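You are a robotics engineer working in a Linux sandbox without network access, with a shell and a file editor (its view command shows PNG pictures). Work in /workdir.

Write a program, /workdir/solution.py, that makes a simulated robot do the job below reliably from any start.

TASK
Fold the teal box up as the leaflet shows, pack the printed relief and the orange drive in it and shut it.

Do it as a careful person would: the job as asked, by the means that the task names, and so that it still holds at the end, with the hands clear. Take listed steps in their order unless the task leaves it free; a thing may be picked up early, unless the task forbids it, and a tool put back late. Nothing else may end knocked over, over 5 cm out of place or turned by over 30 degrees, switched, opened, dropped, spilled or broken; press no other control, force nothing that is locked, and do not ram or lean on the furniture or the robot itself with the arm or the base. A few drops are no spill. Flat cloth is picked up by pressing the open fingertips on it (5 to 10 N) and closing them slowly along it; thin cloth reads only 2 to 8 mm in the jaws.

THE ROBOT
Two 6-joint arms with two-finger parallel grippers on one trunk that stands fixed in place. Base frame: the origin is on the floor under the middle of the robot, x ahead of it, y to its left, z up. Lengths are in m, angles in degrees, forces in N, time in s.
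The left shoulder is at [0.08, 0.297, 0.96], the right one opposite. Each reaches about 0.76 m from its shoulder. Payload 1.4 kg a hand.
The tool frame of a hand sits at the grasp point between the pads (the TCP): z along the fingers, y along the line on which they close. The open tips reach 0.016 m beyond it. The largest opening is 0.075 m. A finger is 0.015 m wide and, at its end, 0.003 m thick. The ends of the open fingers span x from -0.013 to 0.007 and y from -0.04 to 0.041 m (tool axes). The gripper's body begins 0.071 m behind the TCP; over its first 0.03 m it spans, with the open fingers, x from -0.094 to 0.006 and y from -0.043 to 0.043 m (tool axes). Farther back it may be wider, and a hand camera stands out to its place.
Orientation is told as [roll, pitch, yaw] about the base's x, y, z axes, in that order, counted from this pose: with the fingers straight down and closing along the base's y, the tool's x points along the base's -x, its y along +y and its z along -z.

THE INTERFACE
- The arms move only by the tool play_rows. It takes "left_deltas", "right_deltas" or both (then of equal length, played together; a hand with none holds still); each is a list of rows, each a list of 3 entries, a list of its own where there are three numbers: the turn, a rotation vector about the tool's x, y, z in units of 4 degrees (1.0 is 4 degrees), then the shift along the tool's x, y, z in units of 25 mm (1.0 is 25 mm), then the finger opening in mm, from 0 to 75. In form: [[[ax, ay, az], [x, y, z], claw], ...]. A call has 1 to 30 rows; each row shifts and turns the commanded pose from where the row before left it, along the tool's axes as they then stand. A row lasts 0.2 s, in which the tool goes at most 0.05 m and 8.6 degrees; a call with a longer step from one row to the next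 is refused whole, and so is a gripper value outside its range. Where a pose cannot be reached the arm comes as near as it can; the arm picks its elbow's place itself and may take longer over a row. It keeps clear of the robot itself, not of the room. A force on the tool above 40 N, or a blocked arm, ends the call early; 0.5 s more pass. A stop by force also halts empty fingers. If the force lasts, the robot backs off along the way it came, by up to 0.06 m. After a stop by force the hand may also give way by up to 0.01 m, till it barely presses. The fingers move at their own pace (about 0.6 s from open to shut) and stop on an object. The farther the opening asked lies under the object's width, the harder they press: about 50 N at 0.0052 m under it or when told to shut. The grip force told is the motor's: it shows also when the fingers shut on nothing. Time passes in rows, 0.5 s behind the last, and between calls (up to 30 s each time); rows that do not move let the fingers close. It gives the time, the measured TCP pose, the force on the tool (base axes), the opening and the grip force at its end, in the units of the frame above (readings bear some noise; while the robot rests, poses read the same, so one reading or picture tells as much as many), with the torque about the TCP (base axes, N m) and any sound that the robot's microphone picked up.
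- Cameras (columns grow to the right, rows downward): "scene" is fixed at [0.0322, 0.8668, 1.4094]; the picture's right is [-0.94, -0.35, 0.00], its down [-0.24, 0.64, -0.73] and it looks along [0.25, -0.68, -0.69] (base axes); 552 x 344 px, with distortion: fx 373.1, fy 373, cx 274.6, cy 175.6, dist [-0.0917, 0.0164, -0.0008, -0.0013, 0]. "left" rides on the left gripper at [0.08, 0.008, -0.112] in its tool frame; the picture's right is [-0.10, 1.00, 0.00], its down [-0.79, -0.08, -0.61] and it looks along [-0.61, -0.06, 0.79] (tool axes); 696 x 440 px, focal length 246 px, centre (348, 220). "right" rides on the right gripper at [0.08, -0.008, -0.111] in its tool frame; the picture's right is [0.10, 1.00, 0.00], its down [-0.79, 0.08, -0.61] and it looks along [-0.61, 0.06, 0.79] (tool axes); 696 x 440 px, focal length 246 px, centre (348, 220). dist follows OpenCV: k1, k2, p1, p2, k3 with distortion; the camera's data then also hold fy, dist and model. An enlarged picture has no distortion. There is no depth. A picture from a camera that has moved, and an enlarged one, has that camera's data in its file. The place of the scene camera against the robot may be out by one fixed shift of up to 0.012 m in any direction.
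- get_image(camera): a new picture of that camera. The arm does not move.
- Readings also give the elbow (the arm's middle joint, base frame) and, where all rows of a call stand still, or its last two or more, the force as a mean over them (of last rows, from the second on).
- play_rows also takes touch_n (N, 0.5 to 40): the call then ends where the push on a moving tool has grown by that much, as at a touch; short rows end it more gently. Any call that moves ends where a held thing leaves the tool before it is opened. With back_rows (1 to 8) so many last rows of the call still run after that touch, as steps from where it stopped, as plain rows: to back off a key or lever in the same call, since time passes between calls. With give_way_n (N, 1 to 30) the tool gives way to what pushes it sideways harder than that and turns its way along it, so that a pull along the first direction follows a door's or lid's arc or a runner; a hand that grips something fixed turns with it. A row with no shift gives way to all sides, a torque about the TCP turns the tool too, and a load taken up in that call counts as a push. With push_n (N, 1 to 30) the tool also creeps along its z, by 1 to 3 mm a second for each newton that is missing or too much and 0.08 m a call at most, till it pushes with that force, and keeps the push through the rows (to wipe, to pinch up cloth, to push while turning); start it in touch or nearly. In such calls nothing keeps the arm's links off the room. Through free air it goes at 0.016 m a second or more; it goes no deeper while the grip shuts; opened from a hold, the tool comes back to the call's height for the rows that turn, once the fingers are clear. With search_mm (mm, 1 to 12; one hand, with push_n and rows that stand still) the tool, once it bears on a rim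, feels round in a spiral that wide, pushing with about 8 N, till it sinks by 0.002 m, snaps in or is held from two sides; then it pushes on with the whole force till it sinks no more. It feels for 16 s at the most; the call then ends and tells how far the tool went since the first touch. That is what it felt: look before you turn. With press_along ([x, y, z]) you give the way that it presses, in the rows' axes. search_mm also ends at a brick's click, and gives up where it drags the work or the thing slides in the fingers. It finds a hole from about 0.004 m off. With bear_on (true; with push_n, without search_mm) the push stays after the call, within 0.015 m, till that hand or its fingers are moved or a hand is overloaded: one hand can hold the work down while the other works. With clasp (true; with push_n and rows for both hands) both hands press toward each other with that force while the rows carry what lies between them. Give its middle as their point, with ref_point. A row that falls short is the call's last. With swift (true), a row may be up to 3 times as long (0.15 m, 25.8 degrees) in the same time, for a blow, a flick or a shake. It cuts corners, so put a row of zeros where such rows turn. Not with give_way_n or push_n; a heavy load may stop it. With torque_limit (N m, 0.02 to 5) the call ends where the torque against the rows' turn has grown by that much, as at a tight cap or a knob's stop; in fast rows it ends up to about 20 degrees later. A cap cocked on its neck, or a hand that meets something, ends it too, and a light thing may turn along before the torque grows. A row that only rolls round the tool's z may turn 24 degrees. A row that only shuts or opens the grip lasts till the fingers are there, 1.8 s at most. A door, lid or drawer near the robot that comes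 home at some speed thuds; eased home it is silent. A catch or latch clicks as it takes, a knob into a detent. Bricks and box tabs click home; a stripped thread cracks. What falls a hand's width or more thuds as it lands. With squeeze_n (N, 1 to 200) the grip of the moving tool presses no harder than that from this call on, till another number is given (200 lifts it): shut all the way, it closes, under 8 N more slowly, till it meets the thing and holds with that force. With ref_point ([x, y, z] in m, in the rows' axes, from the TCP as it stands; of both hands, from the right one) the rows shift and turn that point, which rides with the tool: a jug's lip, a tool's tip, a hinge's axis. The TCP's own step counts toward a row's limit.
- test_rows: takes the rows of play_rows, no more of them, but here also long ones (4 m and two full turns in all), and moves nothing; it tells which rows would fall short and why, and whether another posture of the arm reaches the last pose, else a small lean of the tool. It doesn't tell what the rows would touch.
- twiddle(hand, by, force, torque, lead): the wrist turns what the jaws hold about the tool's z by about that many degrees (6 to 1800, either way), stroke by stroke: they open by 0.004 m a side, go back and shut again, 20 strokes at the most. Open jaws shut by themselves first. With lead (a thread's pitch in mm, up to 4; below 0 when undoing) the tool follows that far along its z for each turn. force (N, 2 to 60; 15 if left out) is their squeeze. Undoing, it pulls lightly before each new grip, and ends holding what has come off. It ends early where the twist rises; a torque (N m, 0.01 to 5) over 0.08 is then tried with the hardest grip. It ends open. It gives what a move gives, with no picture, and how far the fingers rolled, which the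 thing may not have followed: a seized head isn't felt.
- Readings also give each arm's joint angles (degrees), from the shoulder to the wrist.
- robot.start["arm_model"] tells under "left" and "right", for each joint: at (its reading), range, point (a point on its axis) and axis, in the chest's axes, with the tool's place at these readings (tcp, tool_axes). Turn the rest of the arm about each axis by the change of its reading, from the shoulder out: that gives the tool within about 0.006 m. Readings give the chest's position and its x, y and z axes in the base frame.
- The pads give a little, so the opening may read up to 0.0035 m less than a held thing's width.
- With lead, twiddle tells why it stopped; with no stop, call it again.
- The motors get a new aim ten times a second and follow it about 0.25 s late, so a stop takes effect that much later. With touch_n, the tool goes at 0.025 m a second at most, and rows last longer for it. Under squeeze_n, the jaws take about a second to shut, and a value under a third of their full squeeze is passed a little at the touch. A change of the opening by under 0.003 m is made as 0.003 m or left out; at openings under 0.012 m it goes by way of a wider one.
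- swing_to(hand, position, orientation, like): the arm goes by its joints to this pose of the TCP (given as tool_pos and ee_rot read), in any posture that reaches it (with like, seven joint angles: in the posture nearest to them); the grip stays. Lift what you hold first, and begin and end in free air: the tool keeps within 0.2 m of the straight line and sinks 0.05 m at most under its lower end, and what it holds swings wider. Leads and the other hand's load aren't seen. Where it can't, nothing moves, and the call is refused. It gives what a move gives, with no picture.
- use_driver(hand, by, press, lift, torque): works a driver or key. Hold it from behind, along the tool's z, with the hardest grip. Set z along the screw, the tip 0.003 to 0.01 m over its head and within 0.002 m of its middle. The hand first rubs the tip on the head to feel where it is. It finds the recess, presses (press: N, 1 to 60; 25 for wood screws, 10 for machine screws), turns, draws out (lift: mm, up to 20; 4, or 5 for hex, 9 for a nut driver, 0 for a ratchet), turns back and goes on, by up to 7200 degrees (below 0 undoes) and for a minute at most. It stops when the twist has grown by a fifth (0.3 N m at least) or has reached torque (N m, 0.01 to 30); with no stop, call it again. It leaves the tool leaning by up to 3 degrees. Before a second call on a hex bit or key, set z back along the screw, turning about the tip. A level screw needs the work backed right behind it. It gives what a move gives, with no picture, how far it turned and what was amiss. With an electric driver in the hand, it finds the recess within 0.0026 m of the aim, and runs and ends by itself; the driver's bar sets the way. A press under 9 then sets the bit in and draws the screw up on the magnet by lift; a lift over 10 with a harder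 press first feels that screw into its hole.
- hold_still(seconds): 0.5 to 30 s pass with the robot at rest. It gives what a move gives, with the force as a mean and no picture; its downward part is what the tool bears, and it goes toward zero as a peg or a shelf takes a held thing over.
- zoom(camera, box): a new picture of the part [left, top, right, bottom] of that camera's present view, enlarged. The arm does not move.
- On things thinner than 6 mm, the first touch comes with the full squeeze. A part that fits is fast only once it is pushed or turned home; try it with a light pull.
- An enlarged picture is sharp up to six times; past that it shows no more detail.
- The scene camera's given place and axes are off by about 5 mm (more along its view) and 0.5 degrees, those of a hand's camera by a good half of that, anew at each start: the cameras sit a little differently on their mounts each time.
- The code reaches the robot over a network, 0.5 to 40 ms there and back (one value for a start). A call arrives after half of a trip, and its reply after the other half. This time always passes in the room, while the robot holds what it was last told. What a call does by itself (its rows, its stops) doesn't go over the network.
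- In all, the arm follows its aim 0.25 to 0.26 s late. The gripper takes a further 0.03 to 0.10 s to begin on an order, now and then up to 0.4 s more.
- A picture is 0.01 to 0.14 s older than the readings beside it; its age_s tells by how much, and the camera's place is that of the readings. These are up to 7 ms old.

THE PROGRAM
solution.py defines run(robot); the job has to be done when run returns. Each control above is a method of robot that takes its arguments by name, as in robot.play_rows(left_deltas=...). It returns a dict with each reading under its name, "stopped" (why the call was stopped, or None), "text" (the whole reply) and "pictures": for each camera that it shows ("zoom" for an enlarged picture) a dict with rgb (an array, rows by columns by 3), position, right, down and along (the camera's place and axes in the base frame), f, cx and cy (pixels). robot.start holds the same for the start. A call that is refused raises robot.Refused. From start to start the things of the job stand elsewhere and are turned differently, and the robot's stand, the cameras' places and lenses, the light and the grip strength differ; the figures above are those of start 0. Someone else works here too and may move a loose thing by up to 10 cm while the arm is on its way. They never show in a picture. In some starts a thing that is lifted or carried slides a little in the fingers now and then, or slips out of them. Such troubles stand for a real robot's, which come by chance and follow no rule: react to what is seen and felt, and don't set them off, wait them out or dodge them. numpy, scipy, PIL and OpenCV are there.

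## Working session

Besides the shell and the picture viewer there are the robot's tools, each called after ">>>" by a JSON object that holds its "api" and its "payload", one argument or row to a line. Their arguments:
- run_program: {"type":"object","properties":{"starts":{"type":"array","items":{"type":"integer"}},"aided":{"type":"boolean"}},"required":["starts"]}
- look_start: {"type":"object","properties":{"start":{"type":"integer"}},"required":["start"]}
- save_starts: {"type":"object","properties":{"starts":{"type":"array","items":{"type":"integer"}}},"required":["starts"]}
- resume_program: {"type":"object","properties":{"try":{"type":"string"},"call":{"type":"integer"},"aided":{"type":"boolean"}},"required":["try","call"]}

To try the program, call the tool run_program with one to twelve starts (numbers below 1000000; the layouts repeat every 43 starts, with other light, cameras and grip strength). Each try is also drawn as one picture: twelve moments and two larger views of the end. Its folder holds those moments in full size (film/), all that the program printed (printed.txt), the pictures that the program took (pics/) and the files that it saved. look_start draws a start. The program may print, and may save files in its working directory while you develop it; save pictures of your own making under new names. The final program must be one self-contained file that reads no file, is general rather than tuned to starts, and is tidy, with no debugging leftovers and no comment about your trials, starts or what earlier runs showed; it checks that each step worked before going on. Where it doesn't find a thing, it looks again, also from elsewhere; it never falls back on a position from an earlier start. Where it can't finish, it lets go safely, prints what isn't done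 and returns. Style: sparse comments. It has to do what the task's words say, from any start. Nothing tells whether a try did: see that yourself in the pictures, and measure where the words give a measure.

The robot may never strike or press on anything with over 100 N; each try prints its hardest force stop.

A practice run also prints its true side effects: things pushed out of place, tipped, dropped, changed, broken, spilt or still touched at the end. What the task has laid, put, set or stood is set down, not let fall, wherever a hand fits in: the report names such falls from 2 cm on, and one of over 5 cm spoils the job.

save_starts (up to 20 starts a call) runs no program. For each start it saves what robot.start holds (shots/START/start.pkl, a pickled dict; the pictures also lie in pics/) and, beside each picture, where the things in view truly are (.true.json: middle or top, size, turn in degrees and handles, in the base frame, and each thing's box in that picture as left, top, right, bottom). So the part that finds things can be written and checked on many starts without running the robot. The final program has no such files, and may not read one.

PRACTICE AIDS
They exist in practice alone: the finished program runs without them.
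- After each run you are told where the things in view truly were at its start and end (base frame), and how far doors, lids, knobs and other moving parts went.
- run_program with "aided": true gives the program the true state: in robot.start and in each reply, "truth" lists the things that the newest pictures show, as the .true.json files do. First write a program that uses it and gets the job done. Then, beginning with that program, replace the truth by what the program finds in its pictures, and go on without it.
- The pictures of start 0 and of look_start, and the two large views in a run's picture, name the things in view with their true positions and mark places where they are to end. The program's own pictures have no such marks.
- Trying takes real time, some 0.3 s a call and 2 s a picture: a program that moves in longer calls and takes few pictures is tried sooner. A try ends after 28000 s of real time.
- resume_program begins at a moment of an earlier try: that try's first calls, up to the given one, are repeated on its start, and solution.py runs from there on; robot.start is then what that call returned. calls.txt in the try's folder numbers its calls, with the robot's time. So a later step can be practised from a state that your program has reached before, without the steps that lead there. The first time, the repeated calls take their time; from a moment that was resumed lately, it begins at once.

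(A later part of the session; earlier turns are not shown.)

>>> {"api": "run_program", "payload": {
  "starts": [22,21,16,25,7,12,9,19,0,2,3,5],
  "aided": true
}}

```text
start 22: the program ran to its end; ended at 1203 s after 755 calls; force stops 0; side effects: none; picture: runs/119_start22/film.png
truly, at the start (base frame, m): teal box middle [0.404, 0.191, 0.741], turned 1.0 degrees; printed relief middle [0.465, -0.17, 0.752], turned 74.0 degrees; teal box inside top [0.404, 0.193, 0.743], turned 1.0 degrees; orange drive middle [0.562, -0.044, 0.749], turned 153.0 degrees; teal box left side middle [0.301, 0.19, 0.741], turned to 0.0 degrees (shut 90.0, open 0.0); teal box left back ear middle [0.3, 0.297, 0.741], turned to 0.0 degrees (shut 90.0, open 0.0); teal box back wall middle [0.403, 0.299, 0.741], turned to -0.0 degrees (shut 90.0, open 0.0); teal box left front ear middle [0.303, 0.079, 0.741], turned to -0.0 degrees (shut 90.0, open 0.0); teal box front wall middle [0.406, 0.083, 0.741], turned to -0.0 degrees (shut 90.0, open 0.0); teal box wall top middle [0.406, 0.058, 0.741], turned to 0.0 degrees (shut 90.0, open 0.0); teal box right side middle [0.508, 0.192, 0.741], turned to 0.0 degrees (shut 90.0, open 0.0); teal box inner wall middle [0.406, 0.033, 0.741], turned to 0.0 degrees (shut 90.0, open 0.0); teal box left lid wing middle [0.308, 0.404, 0.741], turned to 0.0 degrees (shut 90.0, open 0.0); teal box right back ear middle [0.506, 0.3, 0.741], turned to 0.0 degrees (shut 90.0, open 0.0); teal box lid middle [0.402, 0.402, 0.741], turned to 0.0 degrees (shut 90.0, open 0.0); teal box right front ear middle [0.509, 0.082, 0.741], turned to -0.0 degrees (shut 90.0, open 0.0)
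truly, at the end (base frame, m): teal box middle [0.368, 0.131, 0.741], turned -2.0 degrees; printed relief middle [0.4, 0.138, 0.755], turned 88.0 degrees; teal box inside top [0.368, 0.133, 0.743], turned -2.0 degrees; orange drive middle [0.337, 0.139, 0.752], turned -92.0 degrees; teal box left back ear middle [0.314, 0.216, 0.763], turned to 89.3 degrees (shut 90.0, open 0.0); teal box back wall middle [0.371, 0.218, 0.763], turned to 87.1 degrees (shut 90.0, open 0.0); teal box right back ear middle [0.428, 0.212, 0.763], turned to 89.3 degrees (shut 90.0, open 0.0); teal box left lid wing middle [0.292, 0.138, 0.768], turned to 92.6 degrees (shut 90.0, open 0.0); teal box lid middle [0.368, 0.138, 0.784], turned to 93.0 degrees (shut 90.0, open 0.0); teal box left side middle [0.286, 0.134, 0.763], turned to 89.4 degrees (shut 90.0, open 0.0); teal box right lid wing middle [0.443, 0.132, 0.768], turned to 96.5 degrees (shut 90.0, open 0.0); teal box right side middle [0.449, 0.128, 0.763], turned to 89.4 degrees (shut 90.0, open 0.0); teal box left front ear middle [0.31, 0.05, 0.763], turned to 89.5 degrees (shut 90.0, open 0.0); teal box lid flap middle [0.365, 0.055, 0.767], turned to 85.8 degrees (shut 90.0, open 0.0); teal box wall top middle [0.365, 0.047, 0.784], turned to 92.4 degrees (shut 90.0, open 0.0); teal box inner wall middle [0.365, 0.051, 0.763], turned to 87.3 degrees (shut 90.0, open 0.0)
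truly, parts that move: teal box left side turns from 90 (shut) to 0 (open) degrees: 0 at the start, 0 to 148.2 on the way, 89.4 at the end; teal box left back ear turns from 90 (shut) to 0 (open) degrees: 0 at the start, -27.9 to 158.1 on the way, 89.3 at the end; teal box back wall turns from 90 (shut) to 0 (open) degrees: -0 at the start, -0.7 to 90.6 on the way, 87.1 at the end; teal box left front ear turns from 90 (shut) to 0 (open) degrees: -0 at the start, -27.8 to 145.8 on the way, 89.5 at the end; teal box front wall turns from 90 (shut) to 0 (open) degrees: -0 at the start, -0.3 to 91.4 on the way, 89.4 at the end; teal box wall top turns from 90 (shut) to 0 (open) degrees: 0 at the start, 0 to 137.1 on the way, 92.4 at the end; teal box right side turns from 90 (shut) to 0 (open) degrees: 0 at the start, 0 to 144 on the way, 89.4 at the end; teal box inner wall turns from 90 (shut) to 0 (open) degrees: 0 at the start, -1.3 to 108.6 on the way, 87.3 at the end
The box is folded, packed and shut.

start 21: the program ran to its end; ended at 692 s after 486 calls; force stops 1, the hardest at 40 N; side effects: none; picture: runs/119_start21/film.png
truly, at the start (base frame, m): teal box middle [0.471, 0.231, 0.741], turned -19.0 degrees; printed relief middle [0.433, -0.122, 0.752], turned 103.0 degrees; teal box inside top [0.472, 0.233, 0.743], turned -19.0 degrees; orange drive middle [0.342, 0.006, 0.749], turned 94.0 degrees; teal box left side middle [0.374, 0.265, 0.741], turned to 0.0 degrees (shut 90.0, open 0.0); teal box left front ear middle [0.338, 0.16, 0.741], turned to -0.0 degrees (shut 90.0, open 0.0); teal box front wall middle [0.436, 0.129, 0.741], turned to -0.0 degrees (shut 90.0, open 0.0); teal box left back ear middle [0.409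, 0.366, 0.741], turned to 0.0 degrees (shut 90.0, open 0.0); teal box wall top middle [0.428, 0.105, 0.741], turned to -0.0 degrees (shut 90.0, open 0.0); teal box inner wall middle [0.42, 0.082, 0.741], turned to 0.0 degrees (shut 90.0, open 0.0); teal box back wall middle [0.506, 0.333, 0.741], turned to -0.0 degrees (shut 90.0, open 0.0); teal box right side middle [0.569, 0.197, 0.741], turned to 0.0 degrees (shut 90.0, open 0.0); teal box right front ear middle [0.533, 0.093, 0.741], turned to -0.0 degrees (shut 90.0, open 0.0); teal box left lid wing middle [0.452, 0.464, 0.741], turned to 0.0 degrees (shut 90.0, open 0.0); teal box right back ear middle [0.604, 0.299, 0.741], turned to 0.0 degrees (shut 90.0, open 0.0); teal box lid middle [0.54, 0.431, 0.741], turned to 0.0 degrees (shut 90.0, open 0.0)
truly, at the end (base frame, m): teal box middle [0.339, 0.164, 0.741], turned -1.0 degrees; printed relief middle [0.445, -0.177, 0.752], turned -50.0 degrees; teal box inside top [0.339, 0.166, 0.743], turned -1.0 degrees; orange drive middle [0.364, -0.218, 0.749], turned -50.0 degrees; teal box right side middle [0.442, 0.162, 0.743], turned to 3.9 degrees (shut 90.0, open 0.0); teal box right back ear middle [0.444, 0.27, 0.743], turned to 0.7 degrees (shut 90.0, open 0.0); teal box back wall middle [0.341, 0.272, 0.742], turned to 0.0 degrees (shut 90.0, open 0.0); teal box right front ear middle [0.44, 0.052, 0.743], turned to 0.6 degrees (shut 90.0, open 0.0); teal box front wall middle [0.337, 0.056, 0.742], turned to 0.6 degrees (shut 90.0, open 0.0); teal box left side middle [0.236, 0.166, 0.742], turned to 0.2 degrees (shut 90.0, open 0.0); teal box left back ear middle [0.238, 0.274, 0.742], turned to 0.9 degrees (shut 90.0, open 0.0); teal box right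 lid wing middle [0.437, 0.376, 0.742], turned to 0.1 degrees (shut 90.0, open 0.0); teal box lid middle [0.343, 0.375, 0.742], turned to -0.0 degrees (shut 90.0, open 0.0); teal box wall top middle [0.336, 0.031, 0.742], turned to -0.0 degrees (shut 90.0, open 0.0); teal box inner wall middle [0.336, 0.006, 0.742], turned to -0.0 degrees (shut 90.0, open 0.0); teal box left front ear middle [0.234, 0.056, 0.742], turned to 0.3 degrees (shut 90.0, open 0.0)
truly, parts that move: teal box left side turns from 90 (shut) to 0 (open) degrees: 0 at the start, 0 to 0.2 on the way, 0.2 at the end; teal box left front ear turns from 90 (shut) to 0 (open) degrees: -0 at the start, -0 to 0.4 on the way, 0.3 at the end; teal box front wall turns from 90 (shut) to 0 (open) degrees: -0 at the start, -0 to 0.8 on the way, 0.6 at the end; teal box left back ear turns from 90 (shut) to 0 (open) degrees: 0 at the start, 0 to 1.3 on the way, 0.9 at the end; teal box wall top turns from 90 (shut) to 0 (open) degrees: -0 at the start, -0 to -0 on the way, -0 at the end; teal box inner wall turns from 90 (shut) to 0 (open) degrees: 0 at the start, 0 to 0 on the way, -0 at the end; teal box back wall turns from 90 (shut) to 0 (open) degrees: -0 at the start, -0 to 0.2 on the way, 0 at the end; teal box right side turns from 90 (shut) to 0 (open) degrees: 0 at the start, 0 to 20.9 on the way, 3.9 at the end
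Trouble: a move was cut short: stopped in row 2 (left hand): the force on the tool passed its limit
Trouble: the box is not where it was expected
Trouble: the box does not slide into place
Trouble: the box is not where it was expected
Trouble: the box does not slide into place
QUIT

start 16: the program ran to its end; ended at 362 s after 266 calls; force stops 1, the hardest at 40 N; side effects: none; picture: runs/119_start16/film.png
truly, at the start (base frame, m): teal box middle [0.327, 0.151, 0.741], turned -6.0 degrees; printed relief middle [0.245, -0.175, 0.752], turned 93.0 degrees; teal box inside top [0.327, 0.152, 0.743], turned -6.0 degrees; orange drive middle [0.416, -0.299, 0.749], turned -59.0 degrees; teal box front wall middle [0.316, 0.043, 0.741], turned to -0.0 degrees (shut 90.0, open 0.0); teal box wall top middle [0.313, 0.018, 0.741], turned to 0.0 degrees (shut 90.0, open 0.0); teal box inner wall middle [0.311, -0.006, 0.741], turned to 0.0 degrees (shut 90.0, open 0.0); teal box right side middle [0.429, 0.14, 0.741], turned to 0.0 degrees (shut 90.0, open 0.0); teal box right front ear middle [0.418, 0.03, 0.741], turned to -0.0 degrees (shut 90.0, open 0.0); teal box left side middle [0.224, 0.161, 0.741], turned to 0.0 degrees (shut 90.0, open 0.0); teal box left front ear middle [0.213, 0.051, 0.741], turned to -0.0 degrees (shut 90.0, open 0.0); teal box back wall middle [0.338, 0.258, 0.741], turned to -0.0 degrees (shut 90.0, open 0.0); teal box right back ear middle [0.44, 0.247, 0.741], turned to 0.0 degrees (shut 90.0, open 0.0); teal box left back ear middle [0.235, 0.268, 0.741], turned to 0.0 degrees (shut 90.0, open 0.0); leaflet middle [0.585, 0.092, 0.873], turned -93.0 degrees; teal box lid middle [0.348, 0.361, 0.741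], turned to 0.0 degrees (shut 90.0, open 0.0)
truly, at the end (base frame, m): teal box middle [0.269, 0.149, 0.741], turned -1.0 degrees; printed relief middle [0.245, -0.175, 0.752], turned 93.0 degrees; teal box inside top [0.269, 0.151, 0.743], turned -1.0 degrees; orange drive middle [0.416, -0.299, 0.749], turned -59.0 degrees; teal box right side middle [0.372, 0.148, 0.743], turned to 3.2 degrees (shut 90.0, open 0.0); teal box right back ear middle [0.373, 0.255, 0.743], turned to 0.8 degrees (shut 90.0, open 0.0); teal box back wall middle [0.27, 0.257, 0.742], turned to 0.0 degrees (shut 90.0, open 0.0); teal box right front ear middle [0.371, 0.037, 0.743], turned to 0.5 degrees (shut 90.0, open 0.0); teal box front wall middle [0.268, 0.041, 0.742], turned to 0.2 degrees (shut 90.0, open 0.0); teal box wall top middle [0.268, 0.016, 0.742], turned to -0.1 degrees (shut 90.0, open 0.0); teal box right lid wing middle [0.365, 0.362, 0.742], turned to 0.1 degrees (shut 90.0, open 0.0); teal box left side middle [0.166, 0.15, 0.742], turned to 0.4 degrees (shut 90.0, open 0.0); teal box inner wall middle [0.267, -0.009, 0.742], turned to -0.0 degrees (shut 90.0, open 0.0); leaflet middle [0.589, 0.091, 0.873], turned -94.0 degrees; teal box lid middle [0.272, 0.36, 0.742], turned to -0.0 degrees (shut 90.0, open 0.0); teal box left front ear middle [0.165, 0.04, 0.742], turned to 0.4 degrees (shut 90.0, open 0.0)
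truly, parts that move: teal box front wall turns from 90 (shut) to 0 (open) degrees: -0 at the start, -0 to 0.7 on the way, 0.2 at the end; teal box wall top turns from 90 (shut) to 0 (open) degrees: 0 at the start, -0.1 to 0 on the way, -0.1 at the end; teal box inner wall turns from 90 (shut) to 0 (open) degrees: 0 at the start, 0 to 0 on the way, -0 at the end; teal box right side turns from 90 (shut) to 0 (open) degrees: 0 at the start, 0 to 17.5 on the way, 3.2 at the end; teal box right front ear turns from 90 (shut) to 0 (open) degrees: -0 at the start, -0 to 0.8 on the way, 0.5 at the end; teal box left side turns from 90 (shut) to 0 (open) degrees: 0 at the start, 0 to 0.4 on the way, 0.4 at the end; teal box left front ear turns from 90 (shut) to 0 (open) degrees: -0 at the start, -0 to 0.5 on the way, 0.4 at the end; teal box back wall turns from 90 (shut) to 0 (open) degrees: -0 at the start, -0.1 to 0.2 on the way, 0 at the end
Trouble: the box has slid away
Trouble: the box has slid away
Trouble: the box has slid away
Trouble: a move was cut short: stopped in row 4 (left hand): the force on the tool passed its limit
Trouble: the box has slid away
QUIT

start 25: the program ran to its end; ended at 1410 s after 903 calls; force stops 1, the hardest at 40 N; side effects: none; picture: runs/119_start25/film.png
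truly, at the start (base frame, m): teal box middle [0.472, 0.271, 0.741], turned -1.0 degrees; printed relief middle [0.372, -0.043, 0.752], turned 31.0 degrees; teal box inside top [0.472, 0.272, 0.743], turned -1.0 degrees; orange drive middle [0.472, -0.186, 0.749], turned 22.0 degrees; teal box left lid wing middle [0.381, 0.486, 0.741], turned to 0.0 degrees (shut 90.0, open 0.0); teal box left back ear middle [0.37, 0.379, 0.741], turned to 0.0 degrees (shut 90.0, open 0.0); teal box lid middle [0.475, 0.482, 0.741], turned to 0.0 degrees (shut 90.0, open 0.0); teal box lid flap middle [0.476, 0.58, 0.741], turned to 0.0 degrees (shut 90.0, open 0.0); teal box left side middle [0.369, 0.272, 0.741], turned to 0.0 degrees (shut 90.0, open 0.0); teal box back wall middle [0.473, 0.379, 0.741], turned to -0.0 degrees (shut 90.0, open 0.0); teal box right lid wing middle [0.568, 0.484, 0.741], turned to 0.0 degrees (shut 90.0, open 0.0)
truly, at the end (base frame, m): teal box middle [0.405, 0.119, 0.741], turned -27.0 degrees; printed relief middle [0.436, 0.113, 0.755], turned 64.0 degrees; teal box inside top [0.406, 0.12, 0.743], turned -27.0 degrees; orange drive middle [0.375, 0.138, 0.752], turned 64.0 degrees; teal box left lid wing middle [0.374, 0.23, 0.856], turned to 90.0 degrees (shut 90.0, open 0.0); teal box lid flap middle [0.438, 0.185, 0.938], turned to 75.4 degrees (shut 90.0, open 0.0); teal box lid middle [0.45, 0.21, 0.856], turned to 47.1 degrees (shut 90.0, open 0.0); teal box left back ear middle [0.391, 0.219, 0.763], turned to 89.8 degrees (shut 90.0, open 0.0); teal box left side middle [0.332, 0.155, 0.763], turned to 90.7 degrees (shut 90.0, open 0.0); teal box back wall middle [0.45, 0.209, 0.758], turned to 51.0 degrees (shut 90.0,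 open 0.0); teal box right lid wing middle [0.511, 0.161, 0.856], turned to 93.8 degrees (shut 90.0, open 0.0); teal box right back ear middle [0.493, 0.168, 0.763], turned to 88.9 degrees (shut 90.0, open 0.0); teal box left front ear middle [0.319, 0.068, 0.763], turned to 89.6 degrees (shut 90.0, open 0.0); teal box wall top middle [0.368, 0.044, 0.784], turned to 93.8 degrees (shut 90.0, open 0.0); teal box inner wall middle [0.369, 0.048, 0.763], turned to 85.3 degrees (shut 90.0, open 0.0); teal box front wall middle [0.366, 0.041, 0.763], turned to 89.4 degrees (shut 90.0, open 0.0)
truly, parts that move: teal box left lid wing turns from 90 (shut) to 0 (open) degrees: 0 at the start, -0.1 to 151.9 on the way, 90 at the end; teal box left back ear turns from 90 (shut) to 0 (open) degrees: 0 at the start, -27.6 to 159.6 on the way, 89.8 at the end; teal box lid turns from 90 (shut) to 0 (open) degrees: 0 at the start, -2.3 to 82.6 on the way, 47.1 at the end; teal box lid flap turns from 90 (shut) to 0 (open) degrees: 0 at the start, 0 to 130.8 on the way, 75.4 at the end; teal box left side turns from 90 (shut) to 0 (open) degrees: 0 at the start, 0 to 147.3 on the way, 90.7 at the end; teal box back wall turns from 90 (shut) to 0 (open) degrees: -0 at the start, -0.6 to 90.6 on the way, 51 at the end; teal box right lid wing turns from 90 (shut) to 0 (open) degrees: 0 at the start, 0 to 161.5 on the way, 93.8 at the end; teal box left front ear turns from 90 (shut) to 0 (open) degrees: -0 at the start, -27.6 to 153.2 on the way, 89.6 at the end
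Trouble: a move was cut short: stopped in row 2 (right hand): the force on the tool passed its limi
Trouble: the inner wall does not come down
Trouble: the box is not where it was expected
The box is folded, packed and shut.

start 7: the program ran to its end; ended at 674 s after 443 calls; force stops 0; side effects: none; picture: runs/119_start7/film.png
truly, at the start (base frame, m): teal box middle [0.464, 0.326, 0.741], turned 161.0 degrees; printed relief middle [0.418, -0.137, 0.752], turned -170.0 degrees; teal box inside top [0.464, 0.324, 0.743], turned 161.0 degrees; orange drive middle [0.6, -0.067, 0.749], turned 35.0 degrees; teal box right front ear middle [0.402, 0.464, 0.741], turned to -0.0 degrees (shut 90.0, open 0.0); teal box right side middle [0.367, 0.359, 0.741], turned to 0.0 degrees (shut 90.0, open 0.0); teal box inner wall middle [0.515, 0.475, 0.741], turned to 0.0 degrees (shut 90.0, open 0.0); teal box wall top middle [0.507, 0.452, 0.741], turned to 0.0 degrees (shut 90.0, open 0.0); teal box front wall middle [0.499, 0.429, 0.741], turned to -0.0 degrees (shut 90.0, open 0.0); teal box right back ear middle [0.332, 0.257, 0.741], turned to 0.0 degrees (shut 90.0, open 0.0); teal box left front ear middle [0.597, 0.398, 0.741], turned to -0.0 degrees (shut 90.0, open 0.0)
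truly, at the end (base frame, m): teal box middle [0.358, 0.148, 0.741], turned -2.0 degrees; printed relief middle [0.418, -0.137, 0.752], turned -170.0 degrees; teal box inside top [0.358, 0.15, 0.743], turned -2.0 degrees; orange drive middle [0.6, -0.067, 0.749], turned 35.0 degrees; teal box back wall middle [0.362, 0.256, 0.742], turned to 0.0 degrees (shut 90.0, open 0.0); teal box right side middle [0.461, 0.144, 0.742], turned to 1.0 degrees (shut 90.0, open 0.0); teal box right back ear middle [0.465, 0.251, 0.742], turned to 0.5 degrees (shut 90.0, open 0.0); teal box left side middle [0.255, 0.152, 0.742], turned to 0.3 degrees (shut 90.0, open 0.0); teal box left back ear middle [0.259, 0.26, 0.742], turned to 0.8 degrees (shut 90.0, open 0.0); teal box lid middle [0.366, 0.359, 0.742], turned to -0.1 degrees (shut 90.0, open 0.0); teal box front wall middle [0.354, 0.04, 0.742], turned to 0.6 degrees (shut 90.0, open 0.0); teal box right lid wing middle [0.46, 0.358, 0.742], turned to 0.1 degrees (shut 90.0, open 0.0); teal box right front ear middle [0.456, 0.034, 0.742], turned to 0.7 degrees (shut 90.0, open 0.0); teal box wall top middle [0.353, 0.015, 0.742], turned to -0.0 degrees (shut 90.0, open 0.0); teal box left lid wing middle [0.273, 0.366, 0.742], turned to 0.0 degrees (shut 90.0, open 0.0); teal box inner wall middle [0.352, -0.01, 0.742], turned to 0.0 degrees (shut 90.0, open 0.0)
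truly, parts that move: teal box right front ear turns from 90 (shut) to 0 (open) degrees: -0 at the start, -0 to 0.7 on the way, 0.7 at the end; teal box right side turns from 90 (shut) to 0 (open) degrees: 0 at the start, 0 to 15.8 on the way, 1 at the end; teal box inner wall turns from 90 (shut) to 0 (open) degrees: 0 at the start, 0 to 0 on the way, 0 at the end; teal box wall top turns from 90 (shut) to 0 (open) degrees: 0 at the start, 0 to 0 on the way, -0 at the end; teal box front wall turns from 90 (shut) to 0 (open) degrees: -0 at the start, -0.4 to 0.8 on the way, 0.6 at the end; teal box right back ear turns from 90 (shut) to 0 (open) degrees: 0 at the start, 0 to 0.5 on the way, 0.5 at the end; teal box left front ear turns from 90 (shut) to 0 (open) degrees: -0 at the start, -0.1 to -0 on the way, -0 at the end; teal box right lid wing turns from 90 (shut) to 0 (open) degrees: 0 at the start, 0 to 0.4 on the way, 0.1 at the end
Trouble: the box has slid away
Trouble: the box is not where it was expected
Trouble: the box is not where it was expected
Trouble: the box is not where it was expected
Trouble: the box does not slide into place
QUIT

start 12: the program ran to its end; ended at 1239 s after 774 calls; force stops 0; side effects: none; picture: runs/119_start12/film.png
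truly, at the start (base frame, m): teal box middle [0.417, 0.125, 0.741], turned -10.0 degrees; printed relief middle [0.492, -0.099, 0.752], turned 74.0 degrees; teal box inside top [0.417, 0.126, 0.743], turned -10.0 degrees; orange drive middle [0.608, -0.139, 0.749], turned -93.0 degrees; teal box left side middle [0.315, 0.143, 0.741], turned to 0.0 degrees (shut 90.0, open 0.0); teal box left front ear middle [0.296, 0.034, 0.741], turned to -0.0 degrees (shut 90.0, open 0.0); teal box front wall middle [0.398, 0.018, 0.741], turned to -0.0 degrees (shut 90.0, open 0.0); teal box left back ear middle [0.334, 0.249, 0.741], turned to 0.0 degrees (shut 90.0, open 0.0); teal box wall top middle [0.394, -0.006, 0.741], turned to 0.0 degrees (shut 90.0, open 0.0); teal box inner wall middle [0.389, -0.03, 0.741], turned to 0.0 degrees (shut 90.0, open 0.0); teal box back wall middle [0.436, 0.231, 0.741], turned to -0.0 degrees (shut 90.0, open 0.0); teal box right side middle [0.518, 0.107, 0.741], turned to 0.0 degrees (shut 90.0, open 0.0); teal box right front ear middle [0.499, -0.002, 0.741], turned to -0.0 degrees (shut 90.0, open 0.0); teal box left lid wing middle [0.362, 0.352, 0.741], turned to 0.0 degrees (shut 90.0, open 0.0); teal box right back ear middle [0.537, 0.213, 0.741], turned to 0.0 degrees (shut 90.0, open 0.0); teal box lid middle [0.453, 0.333, 0.741], turned to 0.0 degrees (shut 90.0, open 0.0)
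truly, at the end (base frame, m): teal box middle [0.358, 0.121, 0.741], turned 0.0 degrees; printed relief middle [0.39, 0.128, 0.755], turned 90.0 degrees; teal box inside top [0.358, 0.123, 0.743], turned 0.0 degrees; orange drive middle [0.323, 0.125, 0.752], turned -89.0 degrees; teal box left back ear middle [0.3, 0.204, 0.763], turned to 89.3 degrees (shut 90.0, open 0.0); teal box back wall middle [0.357, 0.209, 0.763], turned to 87.1 degrees (shut 90.0, open 0.0); teal box right back ear middle [0.414, 0.205, 0.763], turned to 89.3 degrees (shut 90.0, open 0.0); teal box lid middle [0.358, 0.128, 0.784], turned to 93.0 degrees (shut 90.0, open 0.0); teal box left lid wing middle [0.281, 0.125, 0.768], turned to 90.6 degrees (shut 90.0, open 0.0); teal box left side middle [0.276, 0.12, 0.763], turned to 89.2 degrees (shut 90.0, open 0.0); teal box right lid wing middle [0.433, 0.126, 0.768], turned to 95.4 degrees (shut 90.0, open 0.0); teal box right side middle [0.44, 0.122, 0.763], turned to 89.2 degrees (shut 90.0, open 0.0); teal box lid flap middle [0.358, 0.046, 0.767], turned to 86.2 degrees (shut 90.0, open 0.0); teal box wall top middle [0.358, 0.037, 0.784], turned to 90.9 degrees (shut 90.0, open 0.0); teal box left front ear middle [0.304, 0.037, 0.763], turned to 89.5 degrees (shut 90.0, open 0.0); teal box inner wall middle [0.358, 0.041, 0.763], turned to 88.3 degrees (shut 90.0, open 0.0)
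truly, parts that move: teal box left side turns from 90 (shut) to 0 (open) degrees: 0 at the start, 0 to 148.6 on the way, 89.2 at the end; teal box left front ear turns from 90 (shut) to 0 (open) degrees: -0 at the start, -28.5 to 148.6 on the way, 89.5 at the end; teal box front wall turns from 90 (shut) to 0 (open) degrees: -0 at the start, -0.1 to 92.4 on the way, 89.3 at the end; teal box left back ear turns from 90 (shut) to 0 (open) degrees: 0 at the start, -29 to 159.4 on the way, 89.3 at the end; teal box wall top turns from 90 (shut) to 0 (open) degrees: 0 at the start, -0.1 to 134.5 on the way, 90.9 at the end; teal box inner wall turns from 90 (shut) to 0 (open) degrees: 0 at the start, -1.2 to 108.2 on the way, 88.3 at the end; teal box back wall turns from 90 (shut) to 0 (open) degrees: -0 at the start, -3.8 to 90.6 on the way, 87.1 at the end; teal box right side turns from 90 (shut) to 0 (open) degrees: 0 at the start, 0 to 138.6 on the way, 89.2 at the end
The box is folded, packed and shut.

start 9: the program ran to its end; ended at 1151 s after 706 calls; force stops 0; side effects: none; picture: runs/119_start9/film.png
truly, at the start (base frame, m): teal box middle [0.396, 0.174, 0.741], turned 18.0 degrees; printed relief middle [0.477, -0.208, 0.752], turned -137.0 degrees; teal box inside top [0.396, 0.176, 0.743], turned 18.0 degrees; orange drive middle [0.292, -0.022, 0.749], turned -43.0 degrees; teal box left side middle [0.298, 0.143, 0.741], turned to 0.0 degrees (shut 90.0, open 0.0); teal box left back ear middle [0.265, 0.245, 0.741], turned to 0.0 degrees (shut 90.0, open 0.0); teal box back wall middle [0.363, 0.277, 0.741], turned to -0.0 degrees (shut 90.0, open 0.0); teal box left front ear middle [0.332, 0.038, 0.741],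 turned to -0.0 degrees (shut 90.0, open 0.0); teal box front wall middle [0.43, 0.071, 0.741], turned to -0.0 degrees (shut 90.0, open 0.0); teal box left lid wing middle [0.241, 0.349, 0.741], turned to 0.0 degrees (shut 90.0, open 0.0); teal box wall top middle [0.437, 0.048, 0.741], turned to -0.0 degrees (shut 90.0, open 0.0); teal box right side middle [0.494, 0.206, 0.741], turned to 0.0 degrees (shut 90.0, open 0.0); teal box inner wall middle [0.445, 0.025, 0.741], turned to 0.0 degrees (shut 90.0, open 0.0); teal box lid middle [0.331, 0.375, 0.741], turned to 0.0 degrees (shut 90.0, open 0.0); teal box right back ear middle [0.461, 0.309, 0.741], turned to 0.0 degrees (shut 90.0, open 0.0); teal box right front ear middle [0.528, 0.101, 0.741], turned to -0.0 degrees (shut 90.0, open 0.0)
truly, at the end (base frame, m): teal box middle [0.39, 0.129, 0.741], turned -7.0 degrees; printed relief middle [0.361, 0.136, 0.755], turned -97.0 degrees; teal box inside top [0.39, 0.131, 0.743], turned -7.0 degrees; orange drive middle [0.424, 0.134, 0.752], turned -94.0 degrees; teal box left back ear middle [0.342, 0.218, 0.763], turned to 89.3 degrees (shut 90.0, open 0.0); teal box back wall middle [0.4, 0.216, 0.763], turned to 87.1 degrees (shut 90.0, open 0.0); teal box right back ear middle [0.456, 0.205, 0.763], turned to 89.3 degrees (shut 90.0, open 0.0); teal box left lid wing middle [0.314, 0.142, 0.768], turned to 92.3 degrees (shut 90.0, open 0.0); teal box left side middle [0.309, 0.138, 0.763], turned to 90.1 degrees (shut 90.0, open 0.0); teal box lid middle [0.39, 0.136, 0.784], turned to 93.1 degrees (shut 90.0, open 0.0); teal box right lid wing middle [0.465, 0.125, 0.768], turned to 94.2 degrees (shut 90.0, open 0.0); teal box right side middle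 [0.471, 0.12, 0.763], turned to 89.8 degrees (shut 90.0, open 0.0); teal box wall top middle [0.38, 0.046, 0.784], turned to 95.0 degrees (shut 90.0, open 0.0); teal box lid flap middle [0.381, 0.054, 0.767], turned to 85.9 degrees (shut 90.0, open 0.0); teal box inner wall middle [0.381, 0.05, 0.763], turned to 84.4 degrees (shut 90.0, open 0.0)
truly, parts that move: teal box left side turns from 90 (shut) to 0 (open) degrees: 0 at the start, 0 to 150.2 on the way, 90.1 at the end; teal box left back ear turns from 90 (shut) to 0 (open) degrees: 0 at the start, -37.8 to 161.9 on the way, 89.3 at the end; teal box back wall turns from 90 (shut) to 0 (open) degrees: -0 at the start, -3.8 to 90.8 on the way, 87.1 at the end; teal box left front ear turns from 90 (shut) to 0 (open) degrees: -0 at the start, -37.7 to 145.5 on the way, 89.5 at the end; teal box front wall turns from 90 (shut) to 0 (open) degrees: -0 at the start, -0.2 to 90.9 on the way, 89.4 at the end; teal box left lid wing turns from 90 (shut) to 0 (open) degrees: 0 at the start, 0 to 156.4 on the way, 92.3 at the end; teal box wall top turns from 90 (shut) to 0 (open) degrees: -0 at the start, -0.1 to 134.4 on the way, 95 at the end; teal box right side turns from 90 (shut) to 0 (open) degrees: 0 at the start, 0 to 144.8 on the way, 89.8 at the end
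The box is folded, packed and shut.

start 19: the program ran to its end; ended at 1286 s after 789 calls; force stops 0; side effects: none; picture: runs/119_start19/film.png
truly, at the start (base frame, m): teal box middle [0.321, 0.257, 0.741], turned 21.0 degrees; printed relief middle [0.315, -0.06, 0.752], turned 85.0 degrees; teal box inside top [0.32, 0.259, 0.743], turned 21.0 degrees; orange drive middle [0.493, -0.045, 0.749], turned -18.0 degrees; teal box left side middle [0.225, 0.22, 0.741], turned to 0.0 degrees (shut 90.0, open 0.0); teal box back wall middle [0.283, 0.358, 0.741], turned to -0.0 degrees (shut 90.0, open 0.0); teal box right side middle [0.418, 0.294, 0.741], turned to 0.0 degrees (shut 90.0, open 0.0); teal box front wall middle [0.36, 0.156, 0.741], turned to -0.0 degrees (shut 90.0, open 0.0); teal box left back ear middle [0.187, 0.321, 0.741], turned to 0.0 degrees (shut 90.0, open 0.0); teal box wall top middle [0.368, 0.133, 0.741], turned to -0.0 degrees (shut 90.0, open 0.0); teal box left front ear middle [0.264, 0.117, 0.741], turned to -0.0 degrees (shut 90.0, open 0.0); teal box right back ear middle [0.379, 0.394, 0.741], turned to 0.0 degrees (shut 90.0, open 0.0); teal box inner wall middle [0.377, 0.11, 0.741], turned to 0.0 degrees (shut 90.0, open 0.0); teal box right front ear middle [0.457, 0.191, 0.741], turned to -0.0 degrees (shut 90.0, open 0.0); teal box lid middle [0.246, 0.455, 0.741], turned to 0.0 degrees (shut 90.0, open 0.0); teal box left lid wing middle [0.158, 0.424, 0.741], turned to 0.0 degrees (shut 90.0, open 0.0)
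truly, at the end (base frame, m): teal box middle [0.386, 0.145, 0.741], turned 1.0 degrees; printed relief middle [0.42, 0.155, 0.755], turned 91.0 degrees; teal box inside top [0.386, 0.147, 0.743], turned 1.0 degrees; orange drive middle [0.354, 0.151, 0.752], turned 91.0 degrees; teal box left back ear middle [0.327, 0.227, 0.763], turned to 89.4 degrees (shut 90.0, open 0.0); teal box back wall middle [0.384, 0.233, 0.763], turned to 87.1 degrees (shut 90.0, open 0.0); teal box right back ear middle [0.442, 0.23, 0.763], turned to 89.3 degrees (shut 90.0, open 0.0); teal box lid middle [0.386, 0.152, 0.783], turned to 93.6 degrees (shut 90.0, open 0.0); teal box left lid wing middle [0.309, 0.148, 0.767], turned to 90.9 degrees (shut 90.0, open 0.0); leaflet middle [0.619, 0.377, 0.873], turned -77.0 degrees; teal box left side middle [0.304, 0.143, 0.763], turned to 89.3 degrees (shut 90.0, open 0.0); teal box right lid wing middle [0.461, 0.151, 0.767], turned to 96.9 degrees (shut 90.0, open 0.0); teal box right side middle [0.468, 0.147, 0.763], turned to 89.3 degrees (shut 90.0, open 0.0); teal box wall top middle [0.388, 0.061, 0.785], turned to 89.9 degrees (shut 90.0, open 0.0); teal box lid flap middle [0.388, 0.069, 0.765], turned to 84.6 degrees (shut 90.0, open 0.0); teal box left front ear middle [0.333, 0.06, 0.763], turned to 89.5 degrees (shut 90.0, open 0.0)
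truly, parts that move: teal box left side turns from 90 (shut) to 0 (open) degrees: 0 at the start, 0 to 148.2 on the way, 89.3 at the end; teal box back wall turns from 90 (shut) to 0 (open) degrees: -0 at the start, -4.7 to 90.7 on the way, 87.1 at the end; teal box right side turns from 90 (shut) to 0 (open) degrees: 0 at the start, 0 to 148.4 on the way, 89.3 at the end; teal box front wall turns from 90 (shut) to 0 (open) degrees: -0 at the start, -0.2 to 91.4 on the way, 89.4 at the end; teal box left back ear turns from 90 (shut) to 0 (open) degrees: 0 at the start, -27.9 to 161.1 on the way, 89.4 at the end; teal box wall top turns from 90 (shut) to 0 (open) degrees: -0 at the start, -0.1 to 140.2 on the way, 89.9 at the end; teal box left front ear turns from 90 (shut) to 0 (open) degrees: -0 at the start, -27.8 to 143.5 on the way, 89.5 at the end; teal box right back ear turns from 90 (shut) to 0 (open) degrees: 0 at the start, -28.7 to 158.8 on the way, 89.3 at the end
The box is folded, packed and shut.

start 0: the program ran to its end; ended at 1263 s after 771 calls; force stops 0; side effects: none; picture: runs/119_start0/film.png
truly, at the start (base frame, m): teal box middle [0.308, 0.232, 0.741], turned 5.0 degrees; printed relief middle [0.247, -0.048, 0.752], turned -134.0 degrees; teal box inside top [0.308, 0.234, 0.743], turned 5.0 degrees; orange drive middle [0.475, -0.126, 0.749], turned -61.0 degrees; teal box right side middle [0.411, 0.242, 0.741], turned to 0.0 degrees (shut 90.0, open 0.0); teal box back wall middle [0.299, 0.34, 0.741], turned to -0.0 degrees (shut 90.0, open 0.0); teal box right back ear middle [0.401, 0.349, 0.741], turned to 0.0 degrees (shut 90.0, open 0.0); teal box front wall middle [0.318, 0.125, 0.741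], turned to -0.0 degrees (shut 90.0, open 0.0); teal box right front ear middle [0.421, 0.132, 0.741], turned to -0.0 degrees (shut 90.0, open 0.0); teal box left side middle [0.205, 0.223, 0.741], turned to 0.0 degrees (shut 90.0, open 0.0); teal box wall top middle [0.32, 0.1, 0.741], turned to 0.0 degrees (shut 90.0, open 0.0); teal box inner wall middle [0.322, 0.075, 0.741], turned to 0.0 degrees (shut 90.0, open 0.0); teal box left back ear middle [0.196, 0.33, 0.741], turned to 0.0 degrees (shut 90.0, open 0.0); leaflet middle [0.589, 0.333, 0.873], turned -81.0 degrees; teal box left front ear middle [0.216, 0.113, 0.741], turned to -0.0 degrees (shut 90.0, open 0.0); teal box lid middle [0.289, 0.443, 0.741], turned to 0.0 degrees (shut 90.0, open 0.0)
truly, at the end (base frame, m): teal box middle [0.375, 0.123, 0.741], turned 0.0 degrees; printed relief middle [0.41, 0.131, 0.755], turned 90.0 degrees; teal box inside top [0.375, 0.124, 0.743], turned 0.0 degrees; orange drive middle [0.343, 0.13, 0.752], turned 91.0 degrees; teal box left back ear middle [0.318, 0.206, 0.763], turned to 89.4 degrees (shut 90.0, open 0.0); teal box back wall middle [0.375, 0.21, 0.763], turned to 87.1 degrees (shut 90.0, open 0.0); teal box right back ear middle [0.432, 0.206, 0.763], turned to 89.3 degrees (shut 90.0, open 0.0); leaflet middle [0.596, 0.33, 0.873], turned -83.0 degrees; teal box left lid wing middle [0.3, 0.127, 0.767], turned to 94.6 degrees (shut 90.0, open 0.0); teal box lid middle [0.375, 0.13, 0.784], turned to 93.3 degrees (shut 90.0, open 0.0); teal box left side middle [0.294, 0.123, 0.763], turned to 90.1 degrees (shut 90.0, open 0.0); teal box right lid wing middle [0.451, 0.127, 0.767], turned to 93.0 degrees (shut 90.0, open 0.0); teal box right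 side middle [0.457, 0.123, 0.763], turned to 89.7 degrees (shut 90.0, open 0.0); teal box wall top middle [0.375, 0.039, 0.784], turned to 94.9 degrees (shut 90.0, open 0.0); teal box lid flap middle [0.375, 0.047, 0.766], turned to 85.3 degrees (shut 90.0, open 0.0); teal box left front ear middle [0.321, 0.039, 0.763], turned to 89.6 degrees (shut 90.0, open 0.0)
truly, parts that move: teal box right side turns from 90 (shut) to 0 (open) degrees: 0 at the start, 0 to 146.4 on the way, 89.7 at the end; teal box back wall turns from 90 (shut) to 0 (open) degrees: -0 at the start, -0.8 to 90.6 on the way, 87.1 at the end; teal box right back ear turns from 90 (shut) to 0 (open) degrees: 0 at the start, -23.6 to 161 on the way, 89.3 at the end; teal box front wall turns from 90 (shut) to 0 (open) degrees: -0 at the start, -0.2 to 91.5 on the way, 89.4 at the end; teal box right front ear turns from 90 (shut) to 0 (open) degrees: -0 at the start, -23.2 to 146.4 on the way, 89.5 at the end; teal box left side turns from 90 (shut) to 0 (open) degrees: 0 at the start, 0 to 148.7 on the way, 90.1 at the end; teal box wall top turns from 90 (shut) to 0 (open) degrees: 0 at the start, -0.1 to 137.4 on the way, 94.9 at the end; teal box inner wall turns from 90 (shut) to 0 (open) degrees: 0 at the start, -1.3 to 109 on the way, 85 at the end
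The box is folded, packed and shut.

start 2: the program ran to its end; ended at 1086 s after 657 calls; force stops 0; side effects: none; picture: runs/119_start2/film.png
truly, at the start (base frame, m): teal box middle [0.364, 0.227, 0.741], turned -5.0 degrees; printed relief middle [0.555, -0.152, 0.752], turned 83.0 degrees; teal box inside top [0.365, 0.229, 0.743], turned -5.0 degrees; orange drive middle [0.368, -0.116, 0.749], turned -39.0 degrees; teal box left front ear middle [0.251, 0.127, 0.741], turned to -0.0 degrees (shut 90.0, open 0.0); teal box left side middle [0.262, 0.237, 0.741], turned to 0.0 degrees (shut 90.0, open 0.0); teal box front wall middle [0.354, 0.12, 0.741], turned to -0.0 degrees (shut 90.0, open 0.0); teal box wall top middle [0.352, 0.095, 0.741], turned to -0.0 degrees (shut 90.0, open 0.0); teal box inner wall middle [0.349, 0.071, 0.741], turned to 0.0 degrees (shut 90.0, open 0.0); teal box left back ear middle [0.272, 0.344, 0.741], turned to 0.0 degrees (shut 90.0, open 0.0); teal box back wall middle [0.375, 0.335, 0.741], turned to -0.0 degrees (shut 90.0, open 0.0); teal box right front ear middle [0.456, 0.108, 0.741], turned to -0.0 degrees (shut 90.0, open 0.0); teal box right side middle [0.467, 0.218, 0.741], turned to 0.0 degrees (shut 90.0, open 0.0); teal box right back ear middle [0.477, 0.325, 0.741], turned to 0.0 degrees (shut 90.0, open 0.0); teal box left lid wing middle [0.292, 0.45, 0.741], turned to 0.0 degrees (shut 90.0, open 0.0); teal box lid middle [0.384, 0.438, 0.741], turned to 0.0 degrees (shut 90.0, open 0.0)
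truly, at the end (base frame, m): teal box middle [0.382, 0.122, 0.741], turned -4.0 degrees; printed relief middle [0.347, 0.131, 0.755], turned 87.0 degrees; teal box inside top [0.382, 0.123, 0.743], turned -4.0 degrees; orange drive middle [0.412, 0.128, 0.752], turned -94.0 degrees; teal box left back ear middle [0.33, 0.209, 0.763], turned to 89.3 degrees (shut 90.0, open 0.0); teal box back wall middle [0.388, 0.209, 0.763], turned to 87.1 degrees (shut 90.0, open 0.0); teal box right back ear middle [0.445, 0.201, 0.763], turned to 89.3 degrees (shut 90.0, open 0.0); teal box left lid wing middle [0.308, 0.131, 0.768], turned to 96.4 degrees (shut 90.0, open 0.0); teal box lid middle [0.383, 0.129, 0.785], turned to 92.9 degrees (shut 90.0, open 0.0); teal box left side middle [0.301, 0.127, 0.763], turned to 89.3 degrees (shut 90.0, open 0.0); teal box right lid wing middle [0.458, 0.121, 0.768], turned to 95.4 degrees (shut 90.0, open 0.0); teal box right side middle [0.464, 0.116, 0.763], turned to 89.3 degrees (shut 90.0, open 0.0); teal box left front ear middle [0.323, 0.042, 0.763], turned to 89.5 degrees (shut 90.0, open 0.0); teal box lid flap middle [0.378, 0.046, 0.767], turned to 86.1 degrees (shut 90.0, open 0.0); teal box wall top middle [0.377, 0.038, 0.784], turned to 91.7 degrees (shut 90.0, open 0.0); teal box inner wall middle [0.377, 0.042, 0.763], turned to 87.7 degrees (shut 90.0, open 0.0)
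truly, parts that move: teal box left front ear turns from 90 (shut) to 0 (open) degrees: -0 at the start, -27.7 to 150.1 on the way, 89.5 at the end; teal box left side turns from 90 (shut) to 0 (open) degrees: 0 at the start, 0 to 148 on the way, 89.3 at the end; teal box front wall turns from 90 (shut) to 0 (open) degrees: -0 at the start, -0.2 to 91.4 on the way, 89.3 at the end; teal box wall top turns from 90 (shut) to 0 (open) degrees: -0 at the start, -0.1 to 135.8 on the way, 91.7 at the end; teal box inner wall turns from 90 (shut) to 0 (open) degrees: 0 at the start, -1.3 to 101.3 on the way, 87.7 at the end; teal box left back ear turns from 90 (shut) to 0 (open) degrees: 0 at the start, -27.8 to 159.1 on the way, 89.3 at the end; teal box back wall turns from 90 (shut) to 0 (open) degrees: -0 at the start, -3.8 to 90.7 on the way, 87.1 at the end; teal box right front ear turns from 90 (shut) to 0 (open) degrees: -0 at the start, -24.5 to 146.7 on the way, 89.5 at the end
The box is folded, packed and shut.

start 3: the program ran to its end; ended at 1009 s after 632 calls; force stops 0; side effects: none; picture: runs/119_start3/film.png
truly, at the start (base frame, m): teal box middle [0.422, -0.04, 0.741], turned -17.0 degrees; printed relief middle [0.638, -0.118, 0.752], turned -108.0 degrees; teal box inside top [0.423, -0.038, 0.743], turned -17.0 degrees; orange drive middle [0.589, -0.315, 0.749], turned -23.0 degrees; teal box lid flap middle [0.513, 0.257, 0.741], turned to 0.0 degrees (shut 90.0, open 0.0); teal box left lid wing middle [0.396, 0.192, 0.741], turned to 0.0 degrees (shut 90.0, open 0.0); teal box lid middle [0.484, 0.162, 0.741], turned to 0.0 degrees (shut 90.0, open 0.0); teal box left back ear middle [0.356, 0.093, 0.741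], turned to 0.0 degrees (shut 90.0, open 0.0); teal box right lid wing middle [0.575, 0.138, 0.741], turned to 0.0 degrees (shut 90.0, open 0.0)
truly, at the end (base frame, m): teal box middle [0.36, 0.141, 0.741], turned -2.0 degrees; printed relief middle [0.638, -0.118, 0.752], turned -108.0 degrees; teal box inside top [0.36, 0.143, 0.743], turned -2.0 degrees; orange drive middle [0.391, 0.141, 0.752], turned 89.0 degrees; teal box left lid wing middle [0.292, 0.358, 0.758], turned to 94.3 degrees (shut 90.0, open 0.0); teal box lid flap middle [0.371, 0.443, 0.756], turned to 57.3 degrees (shut 90.0, open 0.0); teal box lid middle [0.368, 0.352, 0.742], turned to -0.0 degrees (shut 90.0, open 0.0); teal box right lid wing middle [0.443, 0.352, 0.758], turned to 96.1 degrees (shut 90.0, open 0.0); teal box left back ear middle [0.306, 0.226, 0.763], turned to 90.4 degrees (shut 90.0, open 0.0); teal box back wall middle [0.364, 0.249, 0.742], turned to 0.0 degrees (shut 90.0, open 0.0); teal box wall top middle [0.357, 0.057, 0.785], turned to 82.2 degrees (shut 90.0, open 0.0); teal box front wall middle [0.357, 0.054, 0.763], turned to 89.4 degrees (shut 90.0, open 0.0); teal box right back ear middle [0.421, 0.222, 0.763], turned to 89.3 degrees (shut 90.0, open 0.0); teal box inner wall middle [0.357, 0.061, 0.764], turned to 96.8 degrees (shut 90.0, open 0.0); teal box right side middle [0.442, 0.138, 0.763], turned to 88.6 degrees (shut 90.0, open 0.0); teal box left side middle [0.278, 0.144, 0.763], turned to 89.7 degrees (shut 90.0, open 0.0)
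truly, parts that move: teal box lid flap turns from 90 (shut) to 0 (open) degrees: 0 at the start, 0 to 104.7 on the way, 57.3 at the end; teal box left lid wing turns from 90 (shut) to 0 (open) degrees: 0 at the start, 0 to 158.7 on the way, 94.3 at the end; teal box lid turns from 90 (shut) to 0 (open) degrees: 0 at the start, -0.4 to 0.4 on the way, -0 at the end; teal box left back ear turns from 90 (shut) to 0 (open) degrees: 0 at the start, -28.1 to 157.1 on the way, 90.4 at the end; teal box right lid wing turns from 90 (shut) to 0 (open) degrees: 0 at the start, 0 to 161.6 on the way, 96.1 at the end; teal box inner wall turns from 90 (shut) to 0 (open) degrees: 0 at the start, -1.2 to 109.4 on the way, 96.8 at the end; teal box wall top turns from 90 (shut) to 0 (open) degrees: -0 at the start, -0.1 to 141.1 on the way, 82.2 at the end; teal box front wall turns from 90 (shut) to 0 (open) degrees: -0 at the start, -0.3 to 91.5 on the way, 89.4 at the end
Trouble: the relief is out of reach
Trouble: the relief is out of reach
Trouble: the relief is out of reach
Trouble: the relief is out of reach
Trouble: the relief is out of reach
QUIT

start 5: the program ran to its end; ended at 1224 s after 802 calls; force stops 2, the hardest at 40 N; side effects: scan box roll is still touched; picture: runs/119_start5/film.png
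truly, at the start (base frame, m): teal box middle [0.492, 0.023, 0.741], turned -3.0 degrees; printed relief middle [0.367, -0.213, 0.752], turned 2.0 degrees; teal box inside top [0.492, 0.024, 0.743], turned -3.0 degrees; orange drive middle [0.572, -0.335, 0.749], turned 17.0 degrees; teal box left back ear middle [0.394, 0.136, 0.741], turned to 0.0 degrees (shut 90.0, open 0.0); teal box left side middle [0.389, 0.028, 0.741], turned to 0.0 degrees (shut 90.0, open 0.0); teal box left lid wing middle [0.409, 0.241, 0.741], turned to 0.0 degrees (shut 90.0, open 0.0); teal box back wall middle [0.497, 0.131, 0.741], turned to -0.0 degrees (shut 90.0, open 0.0); teal box left front ear middle [0.383, -0.082, 0.741], turned to -0.0 degrees (shut 90.0, open 0.0); teal box lid middle [0.502, 0.234, 0.741], turned to 0.0 degrees (shut 90.0, open 0.0); teal box front wall middle [0.486, -0.085, 0.741], turned to -0.0 degrees (shut 90.0, open 0.0); teal box wall top middle [0.485, -0.11, 0.741], turned to 0.0 degrees (shut 90.0, open 0.0); teal box inner wall middle [0.483, -0.135, 0.741], turned to 0.0 degrees (shut 90.0, open 0.0); teal box right back ear middle [0.6, 0.125, 0.741], turned to 0.0 degrees (shut 90.0, open 0.0); teal box right side middle [0.595, 0.017, 0.741], turned to 0.0 degrees (shut 90.0, open 0.0); teal box lid flap middle [0.508, 0.332, 0.741], turned to 0.0 degrees (shut 90.0, open 0.0)
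truly, at the end (base frame, m): teal box middle [0.393, 0.138, 0.741], turned 1.0 degrees; printed relief middle [0.427, 0.141, 0.755], turned 91.0 degrees; teal box inside top [0.393, 0.139, 0.743], turned 1.0 degrees; orange drive middle [0.36, 0.132, 0.752], turned 91.0 degrees; teal box wall top middle [0.394, 0.054, 0.784], turned to 94.3 degrees (shut 90.0, open 0.0); teal box front wall middle [0.394, 0.051, 0.763], turned to 89.4 degrees (shut 90.0, open 0.0); teal box inner wall middle [0.394, 0.058, 0.763], turned to 84.7 degrees (shut 90.0, open 0.0); teal box left front ear middle [0.34, 0.054, 0.763], turned to 89.6 degrees (shut 90.0, open 0.0); teal box right front ear middle [0.449, 0.055, 0.763], turned to 89.5 degrees (shut 90.0, open 0.0); teal box lid flap middle [0.388, 0.442, 0.754], turned to 48.7 degrees (shut 90.0, open 0.0); teal box left side middle [0.311, 0.137, 0.763], turned to 89.7 degrees (shut 90.0, open 0.0); teal box right side middle [0.475, 0.139, 0.763], turned to 89.7 degrees (shut 90.0, open 0.0); teal box lid middle [0.39, 0.349, 0.742], turned to -0.0 degrees (shut 90.0, open 0.0); teal box left back ear middle [0.335, 0.22, 0.763], turned to 89.9 degrees (shut 90.0, open 0.0); teal box right lid wing middle [0.465, 0.353, 0.758], turned to 96.5 degrees (shut 90.0, open 0.0); teal box left lid wing middle [0.314, 0.351, 0.758], turned to 93.0 degrees (shut 90.0, open 0.0)
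truly, parts that move: teal box left back ear turns from 90 (shut) to 0 (open) degrees: 0 at the start, -25.6 to 157 on the way, 89.9 at the end; teal box left side turns from 90 (shut) to 0 (open) degrees: 0 at the start, 0 to 147.1 on the way, 89.7 at the end; teal box left lid wing turns from 90 (shut) to 0 (open) degrees: 0 at the start, 0 to 156.5 on the way, 93 at the end; teal box back wall turns from 90 (shut) to 0 (open) degrees: -0 at the start, -0.8 to 2.5 on the way, 0 at the end; teal box left front ear turns from 90 (shut) to 0 (open) degrees: -0 at the start, -25.1 to 150.8 on the way, 89.6 at the end; teal box lid turns from 90 (shut) to 0 (open) degrees: 0 at the start, -0.4 to 0.2 on the way, -0 at the end; teal box front wall turns from 90 (shut) to 0 (open) degrees: -0 at the start, -0.2 to 90.9 on the way, 89.4 at the end; teal box wall top turns from 90 (shut) to 0 (open) degrees: 0 at the start, -0.2 to 143.4 on the way, 94.3 at the end
Trouble: a move was cut short: stopped in row 6 (left hand): the force on the tool passed its limit
Trouble: a move was cut short: stopped in row 5 (left hand): the force on the tool passed its limit
Trouble: a move was cut short: out of reach
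While drawing back: a move was cut short: out of reach
Trouble: a move was cut short: out of reach
While drawing back: a move was cut short: out of reach
Trouble: a move was cut short: out of reach
QUIT
```

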